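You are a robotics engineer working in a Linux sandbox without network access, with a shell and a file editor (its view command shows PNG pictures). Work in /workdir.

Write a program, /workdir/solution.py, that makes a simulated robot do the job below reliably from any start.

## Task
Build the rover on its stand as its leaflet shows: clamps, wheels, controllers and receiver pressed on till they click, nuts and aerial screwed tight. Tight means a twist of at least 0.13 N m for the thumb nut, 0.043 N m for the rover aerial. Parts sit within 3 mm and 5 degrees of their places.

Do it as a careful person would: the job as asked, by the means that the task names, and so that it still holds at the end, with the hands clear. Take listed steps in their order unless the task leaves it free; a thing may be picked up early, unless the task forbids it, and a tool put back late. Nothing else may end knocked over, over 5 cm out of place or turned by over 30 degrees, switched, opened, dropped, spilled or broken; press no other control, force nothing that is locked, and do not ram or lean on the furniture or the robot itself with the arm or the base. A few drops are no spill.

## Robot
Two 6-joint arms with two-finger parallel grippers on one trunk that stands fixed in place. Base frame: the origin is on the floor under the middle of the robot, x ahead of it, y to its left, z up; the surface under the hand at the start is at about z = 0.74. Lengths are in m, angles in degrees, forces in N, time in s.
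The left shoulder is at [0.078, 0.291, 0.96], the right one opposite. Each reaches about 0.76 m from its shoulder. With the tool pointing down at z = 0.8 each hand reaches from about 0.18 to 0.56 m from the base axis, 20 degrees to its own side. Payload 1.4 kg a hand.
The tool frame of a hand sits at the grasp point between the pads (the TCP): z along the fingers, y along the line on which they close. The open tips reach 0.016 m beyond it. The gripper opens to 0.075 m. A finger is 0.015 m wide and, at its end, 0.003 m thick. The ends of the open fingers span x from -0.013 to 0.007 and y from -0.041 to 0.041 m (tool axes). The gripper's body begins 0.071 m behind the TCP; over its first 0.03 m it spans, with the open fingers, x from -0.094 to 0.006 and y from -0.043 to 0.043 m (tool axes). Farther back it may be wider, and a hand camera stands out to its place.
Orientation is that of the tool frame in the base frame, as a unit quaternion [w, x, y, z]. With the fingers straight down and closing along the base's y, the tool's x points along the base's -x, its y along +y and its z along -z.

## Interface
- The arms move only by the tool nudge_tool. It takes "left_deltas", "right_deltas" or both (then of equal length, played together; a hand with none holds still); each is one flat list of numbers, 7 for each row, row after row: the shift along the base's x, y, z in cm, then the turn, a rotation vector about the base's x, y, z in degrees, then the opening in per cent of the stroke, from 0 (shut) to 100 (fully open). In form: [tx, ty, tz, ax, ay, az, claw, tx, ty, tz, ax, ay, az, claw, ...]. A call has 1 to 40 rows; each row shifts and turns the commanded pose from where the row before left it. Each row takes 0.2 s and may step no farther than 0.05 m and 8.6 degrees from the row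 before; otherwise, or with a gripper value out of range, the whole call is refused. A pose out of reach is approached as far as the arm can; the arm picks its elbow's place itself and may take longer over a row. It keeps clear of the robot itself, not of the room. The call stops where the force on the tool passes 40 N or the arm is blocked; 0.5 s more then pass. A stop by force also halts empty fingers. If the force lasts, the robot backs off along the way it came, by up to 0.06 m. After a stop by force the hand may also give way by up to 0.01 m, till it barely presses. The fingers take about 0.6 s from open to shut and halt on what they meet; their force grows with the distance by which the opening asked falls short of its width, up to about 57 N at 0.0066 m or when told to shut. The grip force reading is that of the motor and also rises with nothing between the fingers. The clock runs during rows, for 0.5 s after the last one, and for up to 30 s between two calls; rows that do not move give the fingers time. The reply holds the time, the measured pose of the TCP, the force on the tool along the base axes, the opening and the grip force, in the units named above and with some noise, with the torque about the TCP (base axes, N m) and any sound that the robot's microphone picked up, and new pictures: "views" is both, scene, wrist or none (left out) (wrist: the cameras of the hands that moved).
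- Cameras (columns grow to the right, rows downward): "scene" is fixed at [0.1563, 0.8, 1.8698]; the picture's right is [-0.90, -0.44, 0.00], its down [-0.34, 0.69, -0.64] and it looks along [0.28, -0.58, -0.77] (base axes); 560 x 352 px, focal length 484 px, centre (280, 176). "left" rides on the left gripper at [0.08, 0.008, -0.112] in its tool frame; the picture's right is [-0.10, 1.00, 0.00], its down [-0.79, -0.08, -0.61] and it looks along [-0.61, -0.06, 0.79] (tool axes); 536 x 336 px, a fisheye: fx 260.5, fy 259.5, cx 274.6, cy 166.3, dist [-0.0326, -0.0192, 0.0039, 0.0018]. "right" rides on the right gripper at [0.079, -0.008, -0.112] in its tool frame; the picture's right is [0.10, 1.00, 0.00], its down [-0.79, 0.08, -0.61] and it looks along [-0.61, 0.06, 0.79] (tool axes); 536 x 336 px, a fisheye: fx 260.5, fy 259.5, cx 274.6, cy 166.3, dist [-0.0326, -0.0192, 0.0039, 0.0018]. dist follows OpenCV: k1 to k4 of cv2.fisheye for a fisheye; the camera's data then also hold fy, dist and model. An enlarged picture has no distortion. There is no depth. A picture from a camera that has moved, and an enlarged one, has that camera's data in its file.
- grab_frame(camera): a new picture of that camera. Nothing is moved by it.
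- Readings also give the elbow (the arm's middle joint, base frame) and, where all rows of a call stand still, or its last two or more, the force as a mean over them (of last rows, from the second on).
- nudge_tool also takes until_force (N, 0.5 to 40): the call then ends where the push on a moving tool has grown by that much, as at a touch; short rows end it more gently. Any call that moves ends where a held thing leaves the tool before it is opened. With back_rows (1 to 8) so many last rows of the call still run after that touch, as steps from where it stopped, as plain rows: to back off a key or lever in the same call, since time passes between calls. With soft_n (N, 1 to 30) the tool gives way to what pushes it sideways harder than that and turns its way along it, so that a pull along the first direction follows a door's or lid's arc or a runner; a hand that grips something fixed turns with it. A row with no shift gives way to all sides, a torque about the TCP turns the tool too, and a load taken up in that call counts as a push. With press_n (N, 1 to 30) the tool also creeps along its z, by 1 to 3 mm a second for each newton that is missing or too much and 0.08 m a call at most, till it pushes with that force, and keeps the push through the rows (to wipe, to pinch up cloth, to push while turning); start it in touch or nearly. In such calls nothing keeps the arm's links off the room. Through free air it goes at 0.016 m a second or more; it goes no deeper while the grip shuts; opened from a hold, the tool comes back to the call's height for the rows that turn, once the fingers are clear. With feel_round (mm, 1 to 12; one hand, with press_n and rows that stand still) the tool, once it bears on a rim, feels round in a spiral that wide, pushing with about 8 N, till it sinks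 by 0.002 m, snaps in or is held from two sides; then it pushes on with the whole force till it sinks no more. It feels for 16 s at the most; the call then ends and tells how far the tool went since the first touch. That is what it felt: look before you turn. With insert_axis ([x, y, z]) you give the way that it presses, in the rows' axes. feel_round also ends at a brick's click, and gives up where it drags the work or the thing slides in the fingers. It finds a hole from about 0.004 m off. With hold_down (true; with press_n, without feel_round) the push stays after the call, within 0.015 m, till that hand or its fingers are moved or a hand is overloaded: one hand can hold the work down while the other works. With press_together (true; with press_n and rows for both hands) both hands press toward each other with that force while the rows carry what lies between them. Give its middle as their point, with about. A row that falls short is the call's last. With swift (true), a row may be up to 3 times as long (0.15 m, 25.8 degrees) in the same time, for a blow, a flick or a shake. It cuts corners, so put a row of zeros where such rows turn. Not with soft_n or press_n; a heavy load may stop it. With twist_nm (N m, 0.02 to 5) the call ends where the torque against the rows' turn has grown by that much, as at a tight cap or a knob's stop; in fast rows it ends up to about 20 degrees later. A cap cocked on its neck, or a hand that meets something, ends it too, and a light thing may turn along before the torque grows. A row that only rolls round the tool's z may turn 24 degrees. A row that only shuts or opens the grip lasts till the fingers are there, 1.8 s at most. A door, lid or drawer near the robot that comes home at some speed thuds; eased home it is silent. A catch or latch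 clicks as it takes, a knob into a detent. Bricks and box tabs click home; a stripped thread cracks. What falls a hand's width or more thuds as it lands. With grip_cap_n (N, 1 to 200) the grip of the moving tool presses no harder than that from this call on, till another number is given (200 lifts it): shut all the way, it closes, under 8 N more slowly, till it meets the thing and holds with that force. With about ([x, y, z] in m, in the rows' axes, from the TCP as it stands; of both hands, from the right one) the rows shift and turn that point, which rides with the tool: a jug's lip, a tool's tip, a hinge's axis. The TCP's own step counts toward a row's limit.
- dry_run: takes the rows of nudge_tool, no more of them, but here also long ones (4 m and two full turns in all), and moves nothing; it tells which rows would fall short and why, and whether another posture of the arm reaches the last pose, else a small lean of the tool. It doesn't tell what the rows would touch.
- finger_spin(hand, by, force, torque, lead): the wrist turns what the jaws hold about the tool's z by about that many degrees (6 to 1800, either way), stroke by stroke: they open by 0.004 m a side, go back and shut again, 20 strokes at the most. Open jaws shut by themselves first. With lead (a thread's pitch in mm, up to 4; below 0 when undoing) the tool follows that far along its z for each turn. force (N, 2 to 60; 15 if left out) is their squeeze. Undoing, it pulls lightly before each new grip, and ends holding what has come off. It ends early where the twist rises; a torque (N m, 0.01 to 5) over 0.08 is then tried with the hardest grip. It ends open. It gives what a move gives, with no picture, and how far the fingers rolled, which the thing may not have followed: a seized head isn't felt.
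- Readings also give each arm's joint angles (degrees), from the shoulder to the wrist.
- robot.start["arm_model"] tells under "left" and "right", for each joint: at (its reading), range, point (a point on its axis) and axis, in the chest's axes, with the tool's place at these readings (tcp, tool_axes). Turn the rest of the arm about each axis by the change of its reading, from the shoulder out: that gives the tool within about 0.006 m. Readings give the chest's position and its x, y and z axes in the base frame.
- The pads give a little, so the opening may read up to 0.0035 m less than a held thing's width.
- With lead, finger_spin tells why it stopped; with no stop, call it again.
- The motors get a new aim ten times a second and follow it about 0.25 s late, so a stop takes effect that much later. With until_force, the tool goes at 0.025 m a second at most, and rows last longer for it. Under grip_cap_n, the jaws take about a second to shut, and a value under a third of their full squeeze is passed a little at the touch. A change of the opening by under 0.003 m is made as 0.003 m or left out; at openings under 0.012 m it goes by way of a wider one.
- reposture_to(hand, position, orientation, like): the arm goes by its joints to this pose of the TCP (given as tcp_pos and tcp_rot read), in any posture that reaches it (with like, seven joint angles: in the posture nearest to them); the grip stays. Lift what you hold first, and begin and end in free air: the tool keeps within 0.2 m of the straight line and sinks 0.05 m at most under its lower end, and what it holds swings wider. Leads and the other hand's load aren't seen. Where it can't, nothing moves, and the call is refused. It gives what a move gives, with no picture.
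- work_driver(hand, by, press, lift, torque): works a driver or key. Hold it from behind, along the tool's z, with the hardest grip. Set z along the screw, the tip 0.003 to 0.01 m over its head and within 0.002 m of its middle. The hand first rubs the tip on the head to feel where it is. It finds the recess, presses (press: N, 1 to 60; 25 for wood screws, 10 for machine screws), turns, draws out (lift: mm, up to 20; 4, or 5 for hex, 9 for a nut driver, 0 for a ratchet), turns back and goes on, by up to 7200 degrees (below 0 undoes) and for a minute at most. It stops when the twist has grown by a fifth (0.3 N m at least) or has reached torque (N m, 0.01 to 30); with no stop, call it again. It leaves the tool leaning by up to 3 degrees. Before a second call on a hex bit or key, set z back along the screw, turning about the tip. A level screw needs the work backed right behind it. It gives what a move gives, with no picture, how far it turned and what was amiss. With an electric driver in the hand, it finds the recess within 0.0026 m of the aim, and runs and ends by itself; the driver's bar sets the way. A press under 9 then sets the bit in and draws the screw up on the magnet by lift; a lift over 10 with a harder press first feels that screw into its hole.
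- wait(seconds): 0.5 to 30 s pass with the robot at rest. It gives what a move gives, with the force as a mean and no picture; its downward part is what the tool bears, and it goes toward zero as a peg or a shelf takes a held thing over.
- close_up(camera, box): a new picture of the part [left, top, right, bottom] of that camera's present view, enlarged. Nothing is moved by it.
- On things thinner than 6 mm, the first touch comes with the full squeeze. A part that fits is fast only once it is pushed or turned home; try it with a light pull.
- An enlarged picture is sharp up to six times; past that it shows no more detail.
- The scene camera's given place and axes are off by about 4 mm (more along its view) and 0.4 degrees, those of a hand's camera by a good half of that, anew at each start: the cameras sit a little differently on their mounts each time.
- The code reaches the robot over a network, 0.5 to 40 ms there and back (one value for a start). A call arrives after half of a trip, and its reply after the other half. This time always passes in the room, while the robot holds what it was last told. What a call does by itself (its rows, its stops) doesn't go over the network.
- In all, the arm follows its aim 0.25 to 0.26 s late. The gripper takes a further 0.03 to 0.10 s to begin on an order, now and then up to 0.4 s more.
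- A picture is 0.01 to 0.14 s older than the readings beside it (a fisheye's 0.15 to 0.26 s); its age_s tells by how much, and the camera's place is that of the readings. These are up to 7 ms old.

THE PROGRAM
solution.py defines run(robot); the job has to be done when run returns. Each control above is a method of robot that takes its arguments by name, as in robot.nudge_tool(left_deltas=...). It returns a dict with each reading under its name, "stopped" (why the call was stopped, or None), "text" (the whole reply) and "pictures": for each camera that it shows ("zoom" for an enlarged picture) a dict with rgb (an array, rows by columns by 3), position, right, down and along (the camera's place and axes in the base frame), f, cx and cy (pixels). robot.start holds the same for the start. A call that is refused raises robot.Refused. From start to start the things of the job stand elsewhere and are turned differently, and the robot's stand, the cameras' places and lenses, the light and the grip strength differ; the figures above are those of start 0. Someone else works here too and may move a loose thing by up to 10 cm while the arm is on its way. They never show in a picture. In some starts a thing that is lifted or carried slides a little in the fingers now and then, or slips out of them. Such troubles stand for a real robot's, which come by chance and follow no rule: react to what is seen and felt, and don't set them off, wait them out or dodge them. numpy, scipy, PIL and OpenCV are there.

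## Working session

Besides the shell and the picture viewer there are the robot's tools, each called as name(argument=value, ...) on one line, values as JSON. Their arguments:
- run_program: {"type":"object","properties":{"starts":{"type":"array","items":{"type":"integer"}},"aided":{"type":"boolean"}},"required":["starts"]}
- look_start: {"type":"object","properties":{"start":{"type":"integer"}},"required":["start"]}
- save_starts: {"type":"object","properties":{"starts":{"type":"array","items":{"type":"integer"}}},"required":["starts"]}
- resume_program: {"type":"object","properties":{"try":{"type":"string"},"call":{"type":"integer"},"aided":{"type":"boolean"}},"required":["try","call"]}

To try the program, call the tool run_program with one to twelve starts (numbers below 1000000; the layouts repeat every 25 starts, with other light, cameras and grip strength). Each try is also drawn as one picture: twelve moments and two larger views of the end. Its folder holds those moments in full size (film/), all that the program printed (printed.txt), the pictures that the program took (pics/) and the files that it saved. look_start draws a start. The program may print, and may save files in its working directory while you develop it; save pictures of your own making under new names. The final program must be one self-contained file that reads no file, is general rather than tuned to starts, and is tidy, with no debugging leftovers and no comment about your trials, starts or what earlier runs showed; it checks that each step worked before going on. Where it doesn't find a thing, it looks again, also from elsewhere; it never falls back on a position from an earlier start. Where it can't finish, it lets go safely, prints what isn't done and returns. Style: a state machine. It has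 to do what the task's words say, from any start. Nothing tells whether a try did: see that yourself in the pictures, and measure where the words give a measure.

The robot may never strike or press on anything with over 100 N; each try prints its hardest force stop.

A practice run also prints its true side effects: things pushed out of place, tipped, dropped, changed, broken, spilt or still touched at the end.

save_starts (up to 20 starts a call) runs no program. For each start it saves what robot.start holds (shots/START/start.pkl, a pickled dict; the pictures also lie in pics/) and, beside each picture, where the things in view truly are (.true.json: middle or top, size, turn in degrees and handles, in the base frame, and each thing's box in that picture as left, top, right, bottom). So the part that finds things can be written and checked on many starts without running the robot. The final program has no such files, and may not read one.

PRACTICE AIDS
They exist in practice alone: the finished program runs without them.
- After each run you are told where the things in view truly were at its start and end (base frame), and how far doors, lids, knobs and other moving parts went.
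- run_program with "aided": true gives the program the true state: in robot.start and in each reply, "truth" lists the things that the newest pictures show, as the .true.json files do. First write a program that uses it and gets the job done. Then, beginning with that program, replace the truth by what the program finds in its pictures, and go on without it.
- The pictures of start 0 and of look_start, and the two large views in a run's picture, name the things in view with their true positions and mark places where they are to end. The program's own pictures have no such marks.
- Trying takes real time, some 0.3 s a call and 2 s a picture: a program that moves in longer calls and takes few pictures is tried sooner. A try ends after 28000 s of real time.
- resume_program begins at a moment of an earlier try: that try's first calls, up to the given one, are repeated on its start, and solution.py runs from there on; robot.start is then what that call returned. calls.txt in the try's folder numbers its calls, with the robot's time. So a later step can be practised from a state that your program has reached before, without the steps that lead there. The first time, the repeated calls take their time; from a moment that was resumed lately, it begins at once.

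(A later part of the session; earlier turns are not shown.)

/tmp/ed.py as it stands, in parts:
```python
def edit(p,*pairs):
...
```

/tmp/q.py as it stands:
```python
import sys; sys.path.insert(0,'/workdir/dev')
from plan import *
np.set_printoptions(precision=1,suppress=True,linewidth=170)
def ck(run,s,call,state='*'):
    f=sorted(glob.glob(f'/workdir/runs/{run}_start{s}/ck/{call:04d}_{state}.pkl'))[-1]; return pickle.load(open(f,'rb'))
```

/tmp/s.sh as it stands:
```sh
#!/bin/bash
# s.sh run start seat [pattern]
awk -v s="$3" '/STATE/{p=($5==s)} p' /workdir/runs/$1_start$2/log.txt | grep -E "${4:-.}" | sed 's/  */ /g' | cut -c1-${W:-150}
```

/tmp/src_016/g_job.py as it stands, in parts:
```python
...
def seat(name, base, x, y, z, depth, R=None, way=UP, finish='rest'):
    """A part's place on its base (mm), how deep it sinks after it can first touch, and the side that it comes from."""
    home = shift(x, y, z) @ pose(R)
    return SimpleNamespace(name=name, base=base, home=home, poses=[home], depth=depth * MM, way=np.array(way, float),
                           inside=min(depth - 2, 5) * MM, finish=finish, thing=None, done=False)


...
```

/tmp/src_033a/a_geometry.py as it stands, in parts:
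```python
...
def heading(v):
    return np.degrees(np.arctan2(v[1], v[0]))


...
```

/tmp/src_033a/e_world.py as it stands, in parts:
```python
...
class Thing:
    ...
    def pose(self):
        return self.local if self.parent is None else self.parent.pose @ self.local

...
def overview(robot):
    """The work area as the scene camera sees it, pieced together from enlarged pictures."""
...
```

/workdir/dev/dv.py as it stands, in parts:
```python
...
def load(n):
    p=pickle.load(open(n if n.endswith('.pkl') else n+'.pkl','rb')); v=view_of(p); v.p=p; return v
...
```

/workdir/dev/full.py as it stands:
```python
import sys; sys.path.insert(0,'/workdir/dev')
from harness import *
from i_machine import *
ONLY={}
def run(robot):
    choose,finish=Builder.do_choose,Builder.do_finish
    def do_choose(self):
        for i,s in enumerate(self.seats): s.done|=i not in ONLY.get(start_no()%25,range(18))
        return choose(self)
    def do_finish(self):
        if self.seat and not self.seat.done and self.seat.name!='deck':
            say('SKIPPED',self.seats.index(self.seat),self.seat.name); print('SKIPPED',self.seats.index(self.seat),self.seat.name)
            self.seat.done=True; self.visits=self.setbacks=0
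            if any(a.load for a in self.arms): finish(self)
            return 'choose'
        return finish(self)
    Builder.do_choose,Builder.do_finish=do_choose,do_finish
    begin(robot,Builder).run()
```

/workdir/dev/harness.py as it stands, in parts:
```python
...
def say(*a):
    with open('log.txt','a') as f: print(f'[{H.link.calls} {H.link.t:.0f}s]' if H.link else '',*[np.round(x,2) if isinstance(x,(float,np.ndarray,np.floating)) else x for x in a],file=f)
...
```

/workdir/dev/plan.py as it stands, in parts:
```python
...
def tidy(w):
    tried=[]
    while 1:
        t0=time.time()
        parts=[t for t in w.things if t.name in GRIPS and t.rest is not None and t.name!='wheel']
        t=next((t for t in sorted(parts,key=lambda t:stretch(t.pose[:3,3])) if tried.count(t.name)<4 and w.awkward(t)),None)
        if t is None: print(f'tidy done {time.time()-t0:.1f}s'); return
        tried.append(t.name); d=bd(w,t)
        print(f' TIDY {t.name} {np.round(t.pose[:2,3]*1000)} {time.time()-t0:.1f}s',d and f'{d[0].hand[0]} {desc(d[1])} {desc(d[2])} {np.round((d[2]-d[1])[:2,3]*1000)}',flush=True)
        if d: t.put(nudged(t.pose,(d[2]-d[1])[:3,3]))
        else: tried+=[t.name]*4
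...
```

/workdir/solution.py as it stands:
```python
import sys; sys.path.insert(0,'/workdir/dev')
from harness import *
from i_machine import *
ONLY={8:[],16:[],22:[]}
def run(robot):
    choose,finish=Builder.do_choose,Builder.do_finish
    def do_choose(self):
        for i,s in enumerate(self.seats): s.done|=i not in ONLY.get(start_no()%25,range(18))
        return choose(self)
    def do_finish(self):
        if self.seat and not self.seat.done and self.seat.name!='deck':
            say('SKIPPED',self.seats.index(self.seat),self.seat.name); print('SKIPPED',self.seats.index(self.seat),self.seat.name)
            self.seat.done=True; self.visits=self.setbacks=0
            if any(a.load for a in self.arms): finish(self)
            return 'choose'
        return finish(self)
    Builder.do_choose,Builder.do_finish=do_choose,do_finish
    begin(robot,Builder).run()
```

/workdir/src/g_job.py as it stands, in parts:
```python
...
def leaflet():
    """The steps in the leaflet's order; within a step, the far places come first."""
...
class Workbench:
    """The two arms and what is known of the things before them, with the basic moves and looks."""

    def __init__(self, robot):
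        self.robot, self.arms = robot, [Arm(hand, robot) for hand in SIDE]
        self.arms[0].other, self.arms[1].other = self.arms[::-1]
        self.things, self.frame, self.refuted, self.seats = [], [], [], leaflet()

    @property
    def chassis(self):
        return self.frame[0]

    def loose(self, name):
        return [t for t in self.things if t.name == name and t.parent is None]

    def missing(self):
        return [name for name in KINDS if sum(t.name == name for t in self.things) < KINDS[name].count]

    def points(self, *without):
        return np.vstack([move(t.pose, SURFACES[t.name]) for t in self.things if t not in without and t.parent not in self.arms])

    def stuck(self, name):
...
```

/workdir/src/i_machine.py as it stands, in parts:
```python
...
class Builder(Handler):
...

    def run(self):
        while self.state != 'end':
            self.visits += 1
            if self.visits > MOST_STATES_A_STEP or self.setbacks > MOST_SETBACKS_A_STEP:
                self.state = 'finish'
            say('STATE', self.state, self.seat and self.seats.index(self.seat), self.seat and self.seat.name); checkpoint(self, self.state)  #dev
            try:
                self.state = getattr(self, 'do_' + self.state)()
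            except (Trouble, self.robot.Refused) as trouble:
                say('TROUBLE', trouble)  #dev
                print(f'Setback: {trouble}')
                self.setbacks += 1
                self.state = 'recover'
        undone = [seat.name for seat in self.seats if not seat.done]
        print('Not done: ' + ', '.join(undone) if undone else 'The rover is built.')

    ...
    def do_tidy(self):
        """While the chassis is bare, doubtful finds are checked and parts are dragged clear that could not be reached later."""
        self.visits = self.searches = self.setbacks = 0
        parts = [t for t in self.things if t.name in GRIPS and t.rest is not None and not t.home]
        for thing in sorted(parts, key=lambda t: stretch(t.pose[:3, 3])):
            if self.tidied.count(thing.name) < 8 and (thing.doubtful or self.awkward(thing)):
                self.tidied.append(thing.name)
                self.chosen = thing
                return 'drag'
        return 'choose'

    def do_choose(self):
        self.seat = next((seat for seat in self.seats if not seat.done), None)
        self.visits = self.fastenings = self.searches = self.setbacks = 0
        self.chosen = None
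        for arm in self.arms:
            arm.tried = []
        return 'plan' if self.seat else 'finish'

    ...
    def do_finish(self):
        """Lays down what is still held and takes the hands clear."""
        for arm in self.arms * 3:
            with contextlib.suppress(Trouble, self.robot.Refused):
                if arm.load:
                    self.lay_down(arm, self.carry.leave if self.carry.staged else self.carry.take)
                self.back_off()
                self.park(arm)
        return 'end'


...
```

```bash
cd /workdir/dev; cat > /tmp/e9.py <<'EOF'
from ed import edit
edit('i_machine.py',
("""        self.seat = next((seat for seat in self.seats if not seat.done), None)
""","""        last, self.seat = self.seat, next((seat for seat in self.seats if not seat.done), None)
        if last and self.seat and (last.name, self.seat.name) == ('clamp', 'wheel'):
            self.seat, self.tidied = None, []
            return 'tidy'
"""),
('''"""While the chassis is bare, doubtful finds are checked and parts are dragged clear that could not be reached later."""''',
'''"""At the outset and before the wheels go on, doubtful finds are checked and awkward parts are dragged clear."""'''))
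EOF
python /tmp/e9.py; cat > /tmp/t6.py <<'EOF'
exec(open('/tmp/q.py').read())
w=ck('033',216,115,'choose'); w.seats=leaflet()
for s in w.seats[:6]:
    t=w.loose(s.name)[0]; t.put(w.chassis.pose@s.home,w.chassis); s.done=True
for a in w.arms: a.tried=[]
for t in w.things: print(t.name,(t.pose-w.chassis.pose)[:3,3]*1000,round(heading(t.pose[:,0])),round(t.merit,2)) if t.parent is None else 0
tidy(w)
EOF
timeout 500 python /tmp/t6.py
```

```text
chassis [0. 0. 0.] 0 0.8
rack [-57.2 287.5 -32.6] 8 0.73
wheel [-61.  313.4   0.3] 8 0.0
wheel [-53.8 261.9   0.5] 8 0.0
rack [ -55.1 -301.3  -33.2] -4 0.72
wheel [ -54.3 -274.3   -0.2] 175 0.0
wheel [ -56.8 -327.    -0. ] 176 0.0
holder [ 76.4 396.3 -32.5] 13 0.84
aerial [ 76.4 396.3 -29.2] 13 0.0
deck [  17.8 -488.7  -32.5] 112 0.67
nut [-186.2  431.2  -32.6] 2 0.97
nut [-156.1  -39.1  -34.9] 5 0.9
receiver [  3.7 430.6 -32.5] 31 0.75
controller [ -16.6 -108.5  -31.9] 105 0.48
controller [-129.5 -145.7  -32.2] 4 0.31
battery [  66.6 -105.2  -35.8] 85 0.7Traceback (most recent call last):
  File "/tmp/t6.py", line 7, in <module>
    tidy(w)
    ~~~~^^^
  File "/workdir/dev/plan.py", line 37, in tidy
    tried.append(t.name); d=bd(w,t)
                            ~~^^^^^
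  File "/workdir/dev/plan.py", line 29, in bd
    d=w.drag_plan(w.arms,t,Probe()); print('   force',d and d[2]); return d and (d[0],d[1][0],d[1][-1])
  File "/workdir/src/g_job.py", line 287, in drag_plan
    return best_drag(arms, probe, thing, self.points(thing), self.later_points(thing))
  File "/workdir/src/f_plan.py", line 359, in best_drag
    spots = drag_spots(thing, tops, angle)
  File "/workdir/src/f_plan.py", line 329, in drag_spots
    firm = depth_in(tops + (tops[:, 2:] - TABLE) * ahead, shape[shape[:, 2] < TABLE + 0.008])
  File "/workdir/src/f_plan.py", line 305, in depth_in
    return np.array([cv2.pointPolygonTest(hull, (float(x), float(y)), True) for x, y in points[:, :2] / MM]) * MM
                     ~~~~~~~~~~~~~~~~~~~~^^^^^^^^^^^^^^^^^^^^^^^^^^^^^^^^^^
cv2.error: OpenCV(4.12.0) /io/opencv/modules/imgproc/src/geometry.cpp:105: error: (-215:Assertion failed) total >= 0 && (depth == CV_32S || depth == CV_32F) in function 'pointPolygonTest'
```

```bash
cd /workdir/dev; cat > /tmp/e10.py <<'EOF'
from ed import edit
edit('i_machine.py',
("parts = [t for t in self.things if t.name in GRIPS and t.rest is not None and not t.home]","parts = [t for name in GRIPS for t in self.loose(name) if t.rest is not None and not t.home]"),
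("""            except (Trouble, self.robot.Refused) as trouble:
                say('TROUBLE', trouble)  #dev
""","""            except self.mishaps as trouble:
                say('TROUBLE', trouble, '' if isinstance(trouble, Trouble) else 'CRASH' + __import__('traceback').format_exc())  #dev
"""),
("with contextlib.suppress(Trouble, self.robot.Refused):","with contextlib.suppress(*self.mishaps):"),
("""    def run(self):
""","""    @property
    def mishaps(self):
        return Trouble, self.robot.Refused, ValueError, IndexError, ArithmeticError, cv2.error

    def run(self):
"""))
EOF
python /tmp/e10.py; sed -i "s/if t.name in GRIPS and t.rest is not None and t.name!='wheel'/if t.name in GRIPS and t.rest is not None and t.parent is None and not t.home/" plan.py; timeout 500 python /tmp/t6.py | tail -8
```

```text
nut [-156.1  -39.1  -34.9] 5 0.9
receiver [  3.7 430.6 -32.5] 31 0.75
controller [ -16.6 -108.5  -31.9] 105 0.48
controller [-129.5 -145.7  -32.2] 4 0.31
battery [  66.6 -105.2  -35.8] 85 0.7
   force 0.0
 TIDY battery [ 620. -273.] 6.8s r lean 31 az  16 lean 31 az  16 [ 16. -58.]
tidy done 0.8s
```

```bash
cd /workdir; cp dev/full.py solution.py; rm -rf /tmp/src_034; cp -r src /tmp/src_034; python -c "import solution"; python -m pyflakes src/*.py 2>/dev/null | grep -v "may be undefined\|unable to detect" | head
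```

```text
(no output)
```

run_program(starts=[99,100,101,102,103,104,105,106,107,108,109,116])

```text
start 99: the program ran to its end; ended at 2541 s after 1443 calls; force stops 1, the hardest at 40 N; side effects: none; picture: runs/034_start99/film.png
truly, at the start (base frame, m): gear motor middle [0.484, 0.206, 0.75], turned 71.0 degrees; gear motor middle [0.587, -0.142, 0.75], turned 59.0 degrees; gear motor middle [0.632, 0.132, 0.75], turned 104.0 degrees; gear motor middle [0.514, -0.117, 0.75], turned 82.0 degrees; rover battery middle [0.447, 0.118, 0.749], turned -148.0 degrees; rover deck middle [0.501, -0.465, 0.747], turned 21.0 degrees; rover wheel middle [0.504, 0.292, 0.772], turned 122.0 degrees; rover wheel middle [0.5, -0.239, 0.772], turned 107.0 degrees; rover wheel middle [0.497, 0.343, 0.772], turned 122.0 degrees; rover wheel middle [0.501, -0.291, 0.772], turned 107.0 degrees; motor clamp middle [0.783, 0.326, 0.748], turned -177.0 degrees; thumb nut middle [0.334, 0.152, 0.746], turned -65.0 degrees; motor clamp middle [0.684, -0.309, 0.748], turned 167.0 degrees; thumb nut middle [0.306, -0.076, 0.746], turned -89.0 degrees; motor controller middle [0.782, -0.326, 0.748], turned -171.0 degrees; motor controller middle [0.552, 0.159, 0.748], turned 125.0 degrees
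truly, at the end (base frame, m): gear motor middle [0.488, 0.061, 0.783], turned 91.0 degrees; gear motor middle [0.488, -0.009, 0.783], turned 89.0 degrees; gear motor middle [0.613, 0.06, 0.783], turned 92.0 degrees; gear motor middle [0.612, -0.01, 0.783], turned 89.0 degrees; rover battery middle [0.55, 0.026, 0.782], turned -91.0 degrees; rover deck middle [0.549, 0.025, 0.813], turned -90.0 degrees; rover wheel middle [0.613, 0.088, 0.783], turned 0.0 degrees; rover wheel middle [0.612, -0.038, 0.783], turned 180.0 degrees; rover wheel middle [0.489, 0.089, 0.783], turned 0.0 degrees; rover wheel middle [0.488, -0.038, 0.783], turned 0.0 degrees; motor clamp middle [0.488, 0.026, 0.792], turned 90.0 degrees; thumb nut middle [0.507, 0.026, 0.815], turned -165.0 degrees; motor clamp middle [0.612, 0.025, 0.792], turned 90.0 degrees; thumb nut middle [0.594, 0.025, 0.815], turned 20.0 degrees; motor controller middle [0.533, 0.025, 0.818], turned -90.0 degrees; motor controller middle [0.565, 0.025, 0.818], turned 90.0 degrees
Setback: the left arm stopped in row 1 (left hand): the force on the tool passed its limit at 40 N (the readings are from after the stop); the commanded pose is now the measured one
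Setback: the clamp does not go into its seat
The rover is built.

start 100: the program ran to its end; ended at 2305 s after 1283 calls; force stops 0; side effects: none; picture: runs/034_start100/film.png
truly, at the start (base frame, m): gear motor middle [0.42, 0.017, 0.75], turned 115.0 degrees; gear motor middle [0.437, -0.166, 0.75], turned 77.0 degrees; gear motor middle [0.495, 0.072, 0.75], turned 111.0 degrees; gear motor middle [0.53, -0.283, 0.75], turned 72.0 degrees; rover battery middle [0.337, 0.133, 0.749], turned 116.0 degrees; rover deck middle [0.735, -0.522, 0.747], turned -112.0 degrees; rover wheel middle [0.557, 0.202, 0.772], turned 106.0 degrees; rover wheel middle [0.552, -0.353, 0.772], turned 105.0 degrees; rover wheel middle [0.564, 0.254, 0.772], turned 106.0 degrees; rover wheel middle [0.552, -0.405, 0.772], turned 105.0 degrees; motor clamp middle [0.69, 0.186, 0.753], turned 155.0 degrees; thumb nut middle [0.476, 0.163, 0.746], turned -152.0 degrees; motor clamp middle [0.687, -0.171, 0.748], turned -167.0 degrees; thumb nut middle [0.356, -0.375, 0.746], turned -65.0 degrees; motor controller middle [0.705, -0.297, 0.748], turned -41.0 degrees; motor controller middle [0.63, 0.076, 0.748], turned 177.0 degrees
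truly, at the end (base frame, m): gear motor middle [0.539, -0.039, 0.783], turned 89.0 degrees; gear motor middle [0.663, -0.109, 0.783], turned -1.0 degrees; gear motor middle [0.539, -0.11, 0.783], turned -180.0 degrees; gear motor middle [0.663, -0.039, 0.783], turned 0.0 degrees; rover battery middle [0.601, -0.075, 0.782], turned 90.0 degrees; rover deck middle [0.6, -0.075, 0.813], turned -89.0 degrees; rover wheel middle [0.539, -0.011, 0.783], turned -180.0 degrees; rover wheel middle [0.539, -0.138, 0.783], turned 1.0 degrees; rover wheel middle [0.663, -0.011, 0.783], turned 179.0 degrees; rover wheel middle [0.662, -0.138, 0.783], turned 0.0 degrees; motor clamp middle [0.539, -0.074, 0.792], turned 90.0 degrees; thumb nut middle [0.644, -0.074, 0.815], turned 156.0 degrees; motor clamp middle [0.663, -0.074, 0.792], turned 89.0 degrees; thumb nut middle [0.557, -0.074, 0.815], turned 64.0 degrees; motor controller middle [0.584, -0.075, 0.818], turned 89.0 degrees; motor controller middle [0.616, -0.075, 0.818], turned 91.0 degrees
The rover is built.

start 101: the program ran to its end; ended at 2341 s after 1378 calls; force stops 0; side effects: none; picture: runs/034_start101/film.png
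truly, at the start (base frame, m): gear motor middle [0.467, 0.073, 0.75], turned 119.0 degrees; gear motor middle [0.53, -0.193, 0.75], turned 94.0 degrees; gear motor middle [0.583, 0.169, 0.75], turned 126.0 degrees; gear motor middle [0.686, -0.209, 0.75], turned 80.0 degrees; rover battery middle [0.449, -0.057, 0.749], turned 16.0 degrees; rover deck middle [0.64, -0.509, 0.747], turned 143.0 degrees; rover wheel middle [0.54, 0.243, 0.772], turned 113.0 degrees; rover wheel middle [0.53, -0.311, 0.772], turned 115.0 degrees; rover wheel middle [0.54, 0.295, 0.772], turned 113.0 degrees; rover wheel middle [0.538, -0.362, 0.772], turned 115.0 degrees; motor clamp middle [0.743, 0.216, 0.748], turned -43.0 degrees; thumb nut middle [0.425, 0.236, 0.746], turned 87.0 degrees; motor clamp middle [0.436, -0.195, 0.748], turned -36.0 degrees; thumb nut middle [0.611, -0.23, 0.746], turned 81.0 degrees; motor controller middle [0.53, -0.122, 0.748], turned 26.0 degrees; motor controller middle [0.353, -0.164, 0.748], turned 24.0 degrees
truly, at the end (base frame, m): gear motor middle [0.539, 0.011, 0.783], turned 90.0 degrees; gear motor middle [0.538, -0.059, 0.783], turned 89.0 degrees; gear motor middle [0.663, 0.01, 0.783], turned 90.0 degrees; gear motor middle [0.663, -0.06, 0.783], turned 89.0 degrees; rover battery middle [0.601, -0.024, 0.782], turned 90.0 degrees; rover deck middle [0.6, -0.025, 0.813], turned -90.0 degrees; rover wheel middle [0.663, 0.039, 0.783], turned 179.0 degrees; rover wheel middle [0.538, -0.088, 0.783], turned 1.0 degrees; rover wheel middle [0.539, 0.039, 0.783], turned 178.0 degrees; rover wheel middle [0.662, -0.088, 0.783], turned 0.0 degrees; motor clamp middle [0.538, -0.024, 0.792], turned 89.0 degrees; thumb nut middle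 [0.557, -0.024, 0.815], turned -22.0 degrees; motor clamp middle [0.663, -0.025, 0.793], turned 90.0 degrees; thumb nut middle [0.644, -0.025, 0.815], turned 129.0 degrees; motor controller middle [0.584, -0.025, 0.818], turned -90.0 degrees; motor controller middle [0.616, -0.025, 0.818], turned 90.0 degrees
The rover is built.

start 102: the program ran to its end; ended at 2302 s after 1368 calls; force stops 0; side effects: none; picture: runs/034_start102/film.png
truly, at the start (base frame, m): gear motor middle [0.478, 0.09, 0.75], turned 60.0 degrees; gear motor middle [0.463, -0.251, 0.75], turned 81.0 degrees; gear motor middle [0.532, 0.097, 0.75], turned 98.0 degrees; gear motor middle [0.627, -0.216, 0.75], turned 100.0 degrees; rover battery middle [0.474, -0.019, 0.749], turned 60.0 degrees; rover deck middle [0.738, -0.524, 0.747], turned -142.0 degrees; rover wheel middle [0.514, 0.189, 0.772], turned 112.0 degrees; rover wheel middle [0.528, -0.326, 0.772], turned 106.0 degrees; rover wheel middle [0.516, 0.241, 0.772], turned 112.0 degrees; rover wheel middle [0.529, -0.378, 0.772], turned 106.0 degrees; motor clamp middle [0.331, 0.207, 0.748], turned -106.0 degrees; thumb nut middle [0.459, 0.425, 0.746], turned 83.0 degrees; motor clamp middle [0.543, -0.228, 0.748], turned 136.0 degrees; thumb nut middle [0.422, -0.401, 0.746], turned -178.0 degrees; motor controller middle [0.672, 0.099, 0.748], turned 136.0 degrees; motor controller middle [0.709, -0.278, 0.748], turned -32.0 degrees
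truly, at the end (base frame, m): gear motor middle [0.539, -0.111, 0.783], turned -178.0 degrees; gear motor middle [0.663, -0.108, 0.783], turned 92.0 degrees; gear motor middle [0.537, -0.041, 0.783], turned 2.0 degrees; gear motor middle [0.661, -0.038, 0.783], turned 2.0 degrees; rover battery middle [0.6, -0.075, 0.782], turned 91.0 degrees; rover deck middle [0.601, -0.076, 0.813], turned -89.0 degrees; rover wheel middle [0.661, -0.01, 0.783], turned 4.0 degrees; rover wheel middle [0.54, -0.14, 0.783], turned 2.0 degrees; rover wheel middle [0.537, -0.013, 0.783], turned -179.0 degrees; rover wheel middle [0.664, -0.137, 0.783], turned 2.0 degrees; motor clamp middle [0.662, -0.073, 0.793], turned 92.0 degrees; thumb nut middle [0.557, -0.076, 0.815], turned -53.0 degrees; motor clamp middle [0.538, -0.076, 0.792], turned 93.0 degrees; thumb nut middle [0.644, -0.074, 0.815], turned 145.0 degrees; motor controller middle [0.617, -0.075, 0.818], turned 91.0 degrees; motor controller middle [0.585, -0.076, 0.818], turned 92.0 degrees
Setback: the left arm stopped in row 4 (left hand): the held thing left the tool; the commanded pose is now the measured one
The rover is built.

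start 103: the program ran to its end; ended at 2007 s after 1058 calls; force stops 0; side effects: none; picture: runs/034_start103/film.png
truly, at the start (base frame, m): gear motor middle [0.349, 0.1, 0.75], turned 85.0 degrees; gear motor middle [0.387, -0.129, 0.75], turned 82.0 degrees; gear motor middle [0.531, 0.198, 0.75], turned 92.0 degrees; gear motor middle [0.47, -0.152, 0.75], turned 60.0 degrees; rover battery middle [0.444, -0.048, 0.749], turned -179.0 degrees; rover deck middle [0.492, -0.45, 0.747], turned -154.0 degrees; rover wheel middle [0.617, 0.195, 0.772], turned 136.0 degrees; rover wheel middle [0.483, -0.232, 0.772], turned 104.0 degrees; rover wheel middle [0.597, 0.243, 0.772], turned 136.0 degrees; rover wheel middle [0.48, -0.284, 0.772], turned 104.0 degrees; motor clamp middle [0.442, 0.224, 0.748], turned -145.0 degrees; thumb nut middle [0.412, 0.044, 0.746], turned 41.0 degrees; motor clamp middle [0.579, -0.237, 0.753], turned 98.0 degrees; thumb nut middle [0.671, -0.315, 0.746], turned 86.0 degrees; motor controller middle [0.644, -0.144, 0.748], turned 145.0 degrees; motor controller middle [0.48, 0.115, 0.748], turned -38.0 degrees
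truly, at the end (base frame, m): gear motor middle [0.488, 0.061, 0.783], turned 91.0 degrees; gear motor middle [0.487, -0.009, 0.783], turned 87.0 degrees; gear motor middle [0.613, 0.058, 0.783], turned 91.0 degrees; gear motor middle [0.611, -0.011, 0.783], turned 86.0 degrees; rover battery middle [0.55, 0.025, 0.782], turned 89.0 degrees; rover deck middle [0.549, 0.024, 0.813], turned -91.0 degrees; rover wheel middle [0.489, 0.09, 0.783], turned 178.0 degrees; rover wheel middle [0.611, -0.039, 0.783], turned -1.0 degrees; rover wheel middle [0.613, 0.087, 0.783], turned 177.0 degrees; rover wheel middle [0.487, -0.037, 0.783], turned 178.0 degrees; motor clamp middle [0.488, 0.026, 0.792], turned 89.0 degrees; thumb nut middle [0.593, 0.024, 0.815], turned 101.0 degrees; motor clamp middle [0.612, 0.024, 0.792], turned 89.0 degrees; thumb nut middle [0.506, 0.026, 0.815], turned 130.0 degrees; motor controller middle [0.533, 0.024, 0.818], turned 89.0 degrees; motor controller middle [0.565, 0.024, 0.818], turned -90.0 degrees
The rover is built.

start 104: the program ran to its end; ended at 1883 s after 1107 calls; force stops 3, the hardest at 40 N; side effects: none; picture: runs/034_start104/film.png
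truly, at the start (base frame, m): gear motor middle [0.424, 0.116, 0.75], turned 88.0 degrees; gear motor middle [0.574, -0.158, 0.75], turned 83.0 degrees; gear motor middle [0.517, 0.161, 0.75], turned 107.0 degrees; gear motor middle [0.507, -0.172, 0.75], turned 63.0 degrees; rover battery middle [0.622, 0.163, 0.749], turned 60.0 degrees; rover deck middle [0.585, -0.388, 0.747], turned -97.0 degrees; rover wheel middle [0.507, 0.292, 0.772], turned 116.0 degrees; rover wheel middle [0.495, -0.257, 0.772], turned 105.0 degrees; rover wheel middle [0.504, 0.344, 0.772], turned 116.0 degrees; rover wheel middle [0.494, -0.309, 0.772], turned 105.0 degrees; motor clamp middle [0.72, 0.424, 0.748], turned -152.0 degrees; thumb nut middle [0.359, 0.347, 0.746], turned -83.0 degrees; motor clamp middle [0.319, -0.202, 0.748], turned 87.0 degrees; thumb nut middle [0.561, -0.507, 0.746], turned -117.0 degrees; motor controller middle [0.371, -0.354, 0.748], turned 104.0 degrees; motor controller middle [0.659, -0.18, 0.748], turned 118.0 degrees
truly, at the end (base frame, m): gear motor middle [0.489, 0.061, 0.783], turned 88.0 degrees; gear motor middle [0.488, -0.009, 0.783], turned 90.0 degrees; gear motor middle [0.613, 0.059, 0.783], turned 87.0 degrees; gear motor middle [0.611, -0.011, 0.783], turned 91.0 degrees; rover battery middle [0.55, 0.025, 0.782], turned 89.0 degrees; rover deck middle [0.549, 0.025, 0.813], turned -91.0 degrees; rover wheel middle [0.49, 0.089, 0.783], turned 177.0 degrees; rover wheel middle [0.611, -0.039, 0.783], turned 0.0 degrees; rover wheel middle [0.613, 0.087, 0.783], turned 173.0 degrees; rover wheel middle [0.487, -0.037, 0.783], turned 0.0 degrees; motor clamp middle [0.488, 0.026, 0.792], turned 90.0 degrees; thumb nut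 middle [0.594, 0.024, 0.815], turned 166.0 degrees; motor clamp middle [0.612, 0.024, 0.792], turned 89.0 degrees; thumb nut middle [0.561, -0.507, 0.746], turned -117.0 degrees; motor controller middle [0.533, 0.025, 0.818], turned -93.0 degrees; motor controller middle [0.565, 0.024, 0.818], turned 89.0 degrees
Setback: the right arm stopped in row 1 (right hand): the force on the tool passed its limit at 40 N (the readings are from after the stop); the commanded pose is now the measured one
Setback: the right arm stopped in row 3 (right hand): the force on the tool passed its limit at 40 N (the readings are from after the stop); the commanded pose is now the measured one
SKIPPED 13 nut
The rover is built.

start 105: the program ran to its end; ended at 2038 s after 1074 calls; force stops 0; side effects: none; picture: runs/034_start105/film.png
truly, at the start (base frame, m): gear motor middle [0.455, -0.025, 0.75], turned 87.0 degrees; gear motor middle [0.35, -0.228, 0.75], turned 117.0 degrees; gear motor middle [0.523, 0.0, 0.75], turned 75.0 degrees; gear motor middle [0.568, -0.366, 0.75], turned 120.0 degrees; rover battery middle [0.393, -0.072, 0.749], turned -159.0 degrees; rover deck middle [0.432, -0.662, 0.747], turned -30.0 degrees; rover wheel middle [0.478, 0.083, 0.772], turned 111.0 degrees; rover wheel middle [0.542, -0.442, 0.772], turned 97.0 degrees; rover wheel middle [0.48, 0.135, 0.772], turned 111.0 degrees; rover wheel middle [0.534, -0.494, 0.772], turned 97.0 degrees; motor clamp middle [0.67, 0.104, 0.748], turned -85.0 degrees; thumb nut middle [0.579, -0.052, 0.746], turned 51.0 degrees; motor clamp middle [0.659, -0.315, 0.748], turned -163.0 degrees; thumb nut middle [0.455, -0.334, 0.746], turned 85.0 degrees; motor controller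 middle [0.448, -0.499, 0.748], turned -179.0 degrees; motor controller middle [0.589, -0.268, 0.748], turned -103.0 degrees
truly, at the end (base frame, m): gear motor middle [0.612, -0.14, 0.783], turned 90.0 degrees; gear motor middle [0.613, -0.21, 0.783], turned 90.0 degrees; gear motor middle [0.488, -0.141, 0.783], turned 91.0 degrees; gear motor middle [0.489, -0.211, 0.783], turned 90.0 degrees; rover battery middle [0.551, -0.175, 0.782], turned 90.0 degrees; rover deck middle [0.549, -0.176, 0.813], turned -89.0 degrees; rover wheel middle [0.612, -0.112, 0.783], turned 1.0 degrees; rover wheel middle [0.613, -0.238, 0.783], turned 1.0 degrees; rover wheel middle [0.488, -0.112, 0.783], turned 179.0 degrees; rover wheel middle [0.489, -0.239, 0.783], turned 8.0 degrees; motor clamp middle [0.488, -0.176, 0.792], turned 89.0 degrees; thumb nut middle [0.507, -0.176, 0.815], turned 35.0 degrees; motor clamp middle [0.612, -0.175, 0.792], turned 90.0 degrees; thumb nut middle [0.594, -0.175, 0.815], turned 32.0 degrees; motor controller middle [0.565, -0.176, 0.818], turned -89.0 degrees; motor controller middle [0.533, -0.176, 0.818], turned -89.0 degrees
The rover is built.

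start 106: the program ran to its end; ended at 2020 s after 1104 calls; force stops 0; side effects: none; picture: runs/034_start106/film.png
truly, at the start (base frame, m): gear motor middle [0.351, -0.107, 0.75], turned 74.0 degrees; gear motor middle [0.472, -0.299, 0.75], turned 98.0 degrees; gear motor middle [0.458, -0.051, 0.75], turned 127.0 degrees; gear motor middle [0.575, -0.363, 0.75], turned 84.0 degrees; rover battery middle [0.346, 0.23, 0.749], turned 137.0 degrees; rover deck middle [0.627, -0.612, 0.747], turned -95.0 degrees; rover wheel middle [0.49, 0.093, 0.772], turned 113.0 degrees; rover wheel middle [0.547, -0.445, 0.772], turned 101.0 degrees; rover wheel middle [0.49, 0.145, 0.772], turned 113.0 degrees; rover wheel middle [0.543, -0.497, 0.772], turned 101.0 degrees; motor clamp middle [0.58, -0.071, 0.748], turned -179.0 degrees; thumb nut middle [0.52, 0.008, 0.746], turned -119.0 degrees; motor clamp middle [0.667, -0.226, 0.748], turned 107.0 degrees; thumb nut middle [0.305, -0.379, 0.746], turned 132.0 degrees; motor controller middle [0.403, -0.424, 0.748], turned 4.0 degrees; motor controller middle [0.398, -0.28, 0.748], turned 135.0 degrees
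truly, at the end (base frame, m): gear motor middle [0.488, -0.142, 0.783], turned 92.0 degrees; gear motor middle [0.613, -0.209, 0.783], turned 90.0 degrees; gear motor middle [0.489, -0.211, 0.783], turned 91.0 degrees; rover battery middle [0.55, -0.175, 0.782], turned 91.0 degrees; rover deck middle [0.55, -0.175, 0.813], turned -88.0 degrees; rover wheel middle [0.611, -0.111, 0.783], turned 2.0 degrees; rover wheel middle [0.613, -0.237, 0.783], turned 179.0 degrees; rover wheel middle [0.487, -0.113, 0.783], turned 170.0 degrees; rover wheel middle [0.49, -0.24, 0.783], turned -179.0 degrees; motor clamp middle [0.612, -0.174, 0.792], turned 92.0 degrees; thumb nut middle [0.594, -0.174, 0.815], turned -155.0 degrees; motor clamp middle [0.488, -0.176, 0.792], turned 92.0 degrees; thumb nut middle [0.507, -0.176, 0.815], turned -79.0 degrees; motor controller middle [0.566, -0.174, 0.818], turned 92.0 degrees; motor controller middle [0.534, -0.175, 0.818], turned 92.0 degrees; rover receiver middle [0.478, -0.177, 0.817], turned -88.0 degrees
The rover is built.

start 107: the program ran to its end; ended at 14 s after 22 calls; force stops 0; side effects: none; picture: runs/034_start107/film.png
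truly, at the start (base frame, m): gear motor middle [0.308, -0.025, 0.75], turned 72.0 degrees; gear motor middle [0.292, -0.3, 0.75], turned 124.0 degrees; gear motor middle [0.427, -0.009, 0.75], turned 112.0 degrees; gear motor middle [0.454, -0.349, 0.75], turned 92.0 degrees; rover battery middle [0.503, -0.269, 0.749], turned 90.0 degrees; rover deck middle [0.481, -0.652, 0.747], turned -74.0 degrees; rover wheel middle [0.478, 0.083, 0.772], turned 117.0 degrees; rover wheel middle [0.498, -0.493, 0.772], turned 130.0 degrees; rover wheel middle [0.475, 0.135, 0.772], turned 117.0 degrees; rover wheel middle [0.52, -0.54, 0.772], turned 130.0 degrees; motor clamp middle [0.658, 0.218, 0.748], turned -39.0 degrees; thumb nut middle [0.548, 0.264, 0.746], turned 97.0 degrees; motor clamp middle [0.351, -0.39, 0.748], turned -75.0 degrees; thumb nut middle [0.54, -0.345, 0.746], turned -42.0 degrees; motor controller middle [0.422, -0.281, 0.748], turned -155.0 degrees; motor controller middle [0.514, -0.051, 0.748], turned 70.0 degrees
truly, at the end (base frame, m): gear motor middle [0.308, -0.025, 0.75], turned 72.0 degrees; gear motor middle [0.292, -0.3, 0.75], turned 124.0 degrees; gear motor middle [0.427, -0.009, 0.75], turned 112.0 degrees; gear motor middle [0.454, -0.349, 0.75], turned 92.0 degrees; rover battery middle [0.503, -0.269, 0.749], turned 90.0 degrees; rover deck middle [0.481, -0.652, 0.747], turned -74.0 degrees; rover wheel middle [0.478, 0.083, 0.772], turned 117.0 degrees; rover wheel middle [0.498, -0.493, 0.772], turned 130.0 degrees; rover wheel middle [0.475, 0.135, 0.772], turned 117.0 degrees; rover wheel middle [0.52, -0.54, 0.772], turned 130.0 degrees; motor clamp middle [0.658, 0.218, 0.748], turned -39.0 degrees; thumb nut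 middle [0.548, 0.264, 0.746], turned 97.0 degrees; motor clamp middle [0.351, -0.39, 0.748], turned -75.0 degrees; thumb nut middle [0.54, -0.345, 0.746], turned -42.0 degrees; motor controller middle [0.422, -0.281, 0.748], turned -155.0 degrees; motor controller middle [0.514, -0.051, 0.748], turned 70.0 degrees
Not done: motor, motor, motor, motor, clamp, clamp, wheel, wheel, wheel, wheel, battery, deck, nut, nut, controller, controller, receiver, aerial

start 108: the program ran to its end; ended at 2279 s after 1323 calls; force stops 0; side effects: none; picture: runs/034_start108/film.png
truly, at the start (base frame, m): gear motor middle [0.518, 0.025, 0.75], turned 62.0 degrees; gear motor middle [0.523, -0.301, 0.75], turned 94.0 degrees; gear motor middle [0.67, 0.026, 0.75], turned 120.0 degrees; gear motor middle [0.575, -0.267, 0.75], turned 111.0 degrees; rover battery middle [0.687, -0.279, 0.749], turned 83.0 degrees; rover deck middle [0.452, -0.57, 0.747], turned 51.0 degrees; rover wheel middle [0.561, 0.156, 0.772], turned 115.0 degrees; rover wheel middle [0.548, -0.389, 0.772], turned 108.0 degrees; rover wheel middle [0.559, 0.208, 0.772], turned 115.0 degrees; rover wheel middle [0.549, -0.441, 0.772], turned 108.0 degrees; motor clamp middle [0.41, -0.12, 0.748], turned 1.0 degrees; thumb nut middle [0.351, 0.201, 0.746], turned -54.0 degrees; motor clamp middle [0.426, -0.299, 0.748], turned 177.0 degrees; thumb nut middle [0.42, -0.393, 0.746], turned -179.0 degrees; motor controller middle [0.485, -0.214, 0.748], turned 143.0 degrees; motor controller middle [0.735, -0.099, 0.748], turned -59.0 degrees
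truly, at the end (base frame, m): gear motor middle [0.539, -0.09, 0.783], turned 89.0 degrees; gear motor middle [0.662, -0.09, 0.783], turned 0.0 degrees; gear motor middle [0.538, -0.16, 0.783], turned 179.0 degrees; gear motor middle [0.662, -0.16, 0.783], turned 91.0 degrees; rover battery middle [0.6, -0.125, 0.782], turned 90.0 degrees; rover deck middle [0.601, -0.126, 0.813], turned -90.0 degrees; rover wheel middle [0.662, -0.062, 0.783], turned -180.0 degrees; rover wheel middle [0.538, -0.188, 0.783], turned 0.0 degrees; rover wheel middle [0.539, -0.062, 0.783], turned 179.0 degrees; rover wheel middle [0.662, -0.189, 0.783], turned 0.0 degrees; motor clamp middle [0.663, -0.125, 0.792], turned 89.0 degrees; thumb nut middle [0.557, -0.125, 0.815], turned -128.0 degrees; motor clamp middle [0.539, -0.125, 0.792], turned 89.0 degrees; thumb nut middle [0.644, -0.125, 0.815], turned -76.0 degrees; motor controller middle [0.617, -0.126, 0.818], turned 91.0 degrees; motor controller middle [0.585, -0.126, 0.818], turned -90.0 degrees
Setback: the battery does not go into its seat
The rover is built.

start 109: the program ran to its end; ended at 2259 s after 1245 calls; force stops 0; side effects: none; picture: runs/034_start109/film.png
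truly, at the start (base frame, m): gear motor middle [0.512, 0.066, 0.75], turned 104.0 degrees; gear motor middle [0.641, -0.304, 0.75], turned 53.0 degrees; gear motor middle [0.611, 0.0, 0.75], turned 63.0 degrees; gear motor middle [0.548, -0.253, 0.75], turned 113.0 degrees; rover battery middle [0.742, -0.037, 0.749], turned -6.0 degrees; rover deck middle [0.49, -0.519, 0.747], turned -88.0 degrees; rover wheel middle [0.519, 0.139, 0.772], turned 111.0 degrees; rover wheel middle [0.531, -0.374, 0.772], turned 104.0 degrees; rover wheel middle [0.521, 0.191, 0.772], turned 111.0 degrees; rover wheel middle [0.529, -0.426, 0.772], turned 104.0 degrees; motor clamp middle [0.432, 0.205, 0.748], turned -91.0 degrees; thumb nut middle [0.493, 0.271, 0.746], turned -95.0 degrees; motor clamp middle [0.441, -0.309, 0.748], turned 61.0 degrees; thumb nut middle [0.572, -0.604, 0.746], turned -49.0 degrees; motor controller middle [0.734, 0.074, 0.748], turned -112.0 degrees; motor controller middle [0.463, -0.114, 0.748], turned 112.0 degrees
truly, at the end (base frame, m): gear motor middle [0.662, -0.09, 0.783], turned 92.0 degrees; gear motor middle [0.537, -0.159, 0.783], turned 86.0 degrees; gear motor middle [0.538, -0.089, 0.783], turned 93.0 degrees; gear motor middle [0.662, -0.16, 0.783], turned 87.0 degrees; rover battery middle [0.6, -0.125, 0.782], turned -90.0 degrees; rover deck middle [0.6, -0.126, 0.813], turned -91.0 degrees; rover wheel middle [0.663, -0.062, 0.783], turned -1.0 degrees; rover wheel middle [0.537, -0.188, 0.783], turned -1.0 degrees; rover wheel middle [0.538, -0.061, 0.783], turned 179.0 degrees; rover wheel middle [0.662, -0.188, 0.783], turned 0.0 degrees; motor clamp middle [0.538, -0.124, 0.792], turned 89.0 degrees; thumb nut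 middle [0.556, -0.124, 0.815], turned 171.0 degrees; motor clamp middle [0.662, -0.125, 0.792], turned 89.0 degrees; thumb nut middle [0.643, -0.125, 0.815], turned 39.0 degrees; motor controller middle [0.584, -0.125, 0.818], turned 89.0 degrees; motor controller middle [0.616, -0.126, 0.818], turned 90.0 degrees
The rover is built.

start 116: the program ran to its end; ended at 2096 s after 1116 calls; force stops 0; side effects: none; picture: runs/034_start116/film.png
truly, at the start (base frame, m): gear motor middle [0.488, -0.019, 0.75], turned 86.0 degrees; gear motor middle [0.395, -0.32, 0.75], turned 103.0 degrees; gear motor middle [0.594, -0.058, 0.75], turned 125.0 degrees; gear motor middle [0.493, -0.378, 0.75], turned 89.0 degrees; rover battery middle [0.601, -0.251, 0.749], turned 9.0 degrees; rover deck middle [0.567, -0.665, 0.747], turned 22.0 degrees; rover wheel middle [0.498, 0.087, 0.772], turned 121.0 degrees; rover wheel middle [0.494, -0.447, 0.772], turned 101.0 degrees; rover wheel middle [0.491, 0.139, 0.772], turned 121.0 degrees; rover wheel middle [0.491, -0.499, 0.772], turned 101.0 degrees; motor clamp middle [0.328, -0.077, 0.748], turned -8.0 degrees; thumb nut middle [0.365, 0.257, 0.746], turned 91.0 degrees; motor clamp middle [0.641, -0.342, 0.748], turned -38.0 degrees; thumb nut middle [0.394, -0.214, 0.746], turned 70.0 degrees; motor controller middle [0.458, -0.272, 0.748], turned -140.0 degrees; motor controller middle [0.534, -0.283, 0.748], turned 105.0 degrees
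truly, at the end (base frame, m): gear motor middle [0.487, -0.208, 0.783], turned -93.0 degrees; gear motor middle [0.611, -0.211, 0.783], turned 87.0 degrees; gear motor middle [0.613, -0.141, 0.783], turned 91.0 degrees; gear motor middle [0.489, -0.139, 0.783], turned -89.0 degrees; rover battery middle [0.55, -0.175, 0.782], turned -91.0 degrees; rover deck middle [0.55, -0.176, 0.813], turned -91.0 degrees; rover wheel middle [0.613, -0.113, 0.783], turned 178.0 degrees; rover wheel middle [0.611, -0.239, 0.783], turned 4.0 degrees; rover wheel middle [0.489, -0.11, 0.783], turned 178.0 degrees; rover wheel middle [0.487, -0.237, 0.783], turned 0.0 degrees; motor clamp middle [0.488, -0.174, 0.792], turned 89.0 degrees; thumb nut middle [0.506, -0.174, 0.815], turned -12.0 degrees; motor clamp middle [0.612, -0.176, 0.792], turned 91.0 degrees; thumb nut middle [0.593, -0.176, 0.815], turned -9.0 degrees; motor controller middle [0.566, -0.176, 0.818], turned -90.0 degrees; motor controller middle [0.534, -0.175, 0.818], turned -92.0 degrees
The rover is built.
```

```bash
cd /workdir; grep -c CRASH runs/034_start*/log.txt | tr '\n' ' '; cat runs/034_start107/log.txt | head; python -c "
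import pickle;from PIL import Image
Image.fromarray(pickle.load(open('/workdir/runs/034_start107/overview.pkl','rb'))[0]).save('/tmp/a.png')"; W=170 bash /tmp/s.sh 034 104 13 | grep -v "see " | head -70
```

```text
runs/034_start100/log.txt:0 runs/034_start101/log.txt:0 runs/034_start102/log.txt:0 runs/034_start103/log.txt:0 runs/034_start104/log.txt:0 runs/034_start105/log.txt:0 runs/034_start106/log.txt:0 runs/034_start107/log.txt:0 runs/034_start108/log.txt:0 runs/034_start109/log.txt:0 runs/034_start116/log.txt:0 runs/034_start99/log.txt:0 [0 0s] STATE survey None None
[22 6s] STATE finish None None
[803 1384s] STATE plan 13 nut
[803 1384s] STATE search 13 nut
[853 1456s] STATE finish 13 nut
[853 1456s] SKIPPED 13 nut
[853 1456s] STATE choose 13 nut
```

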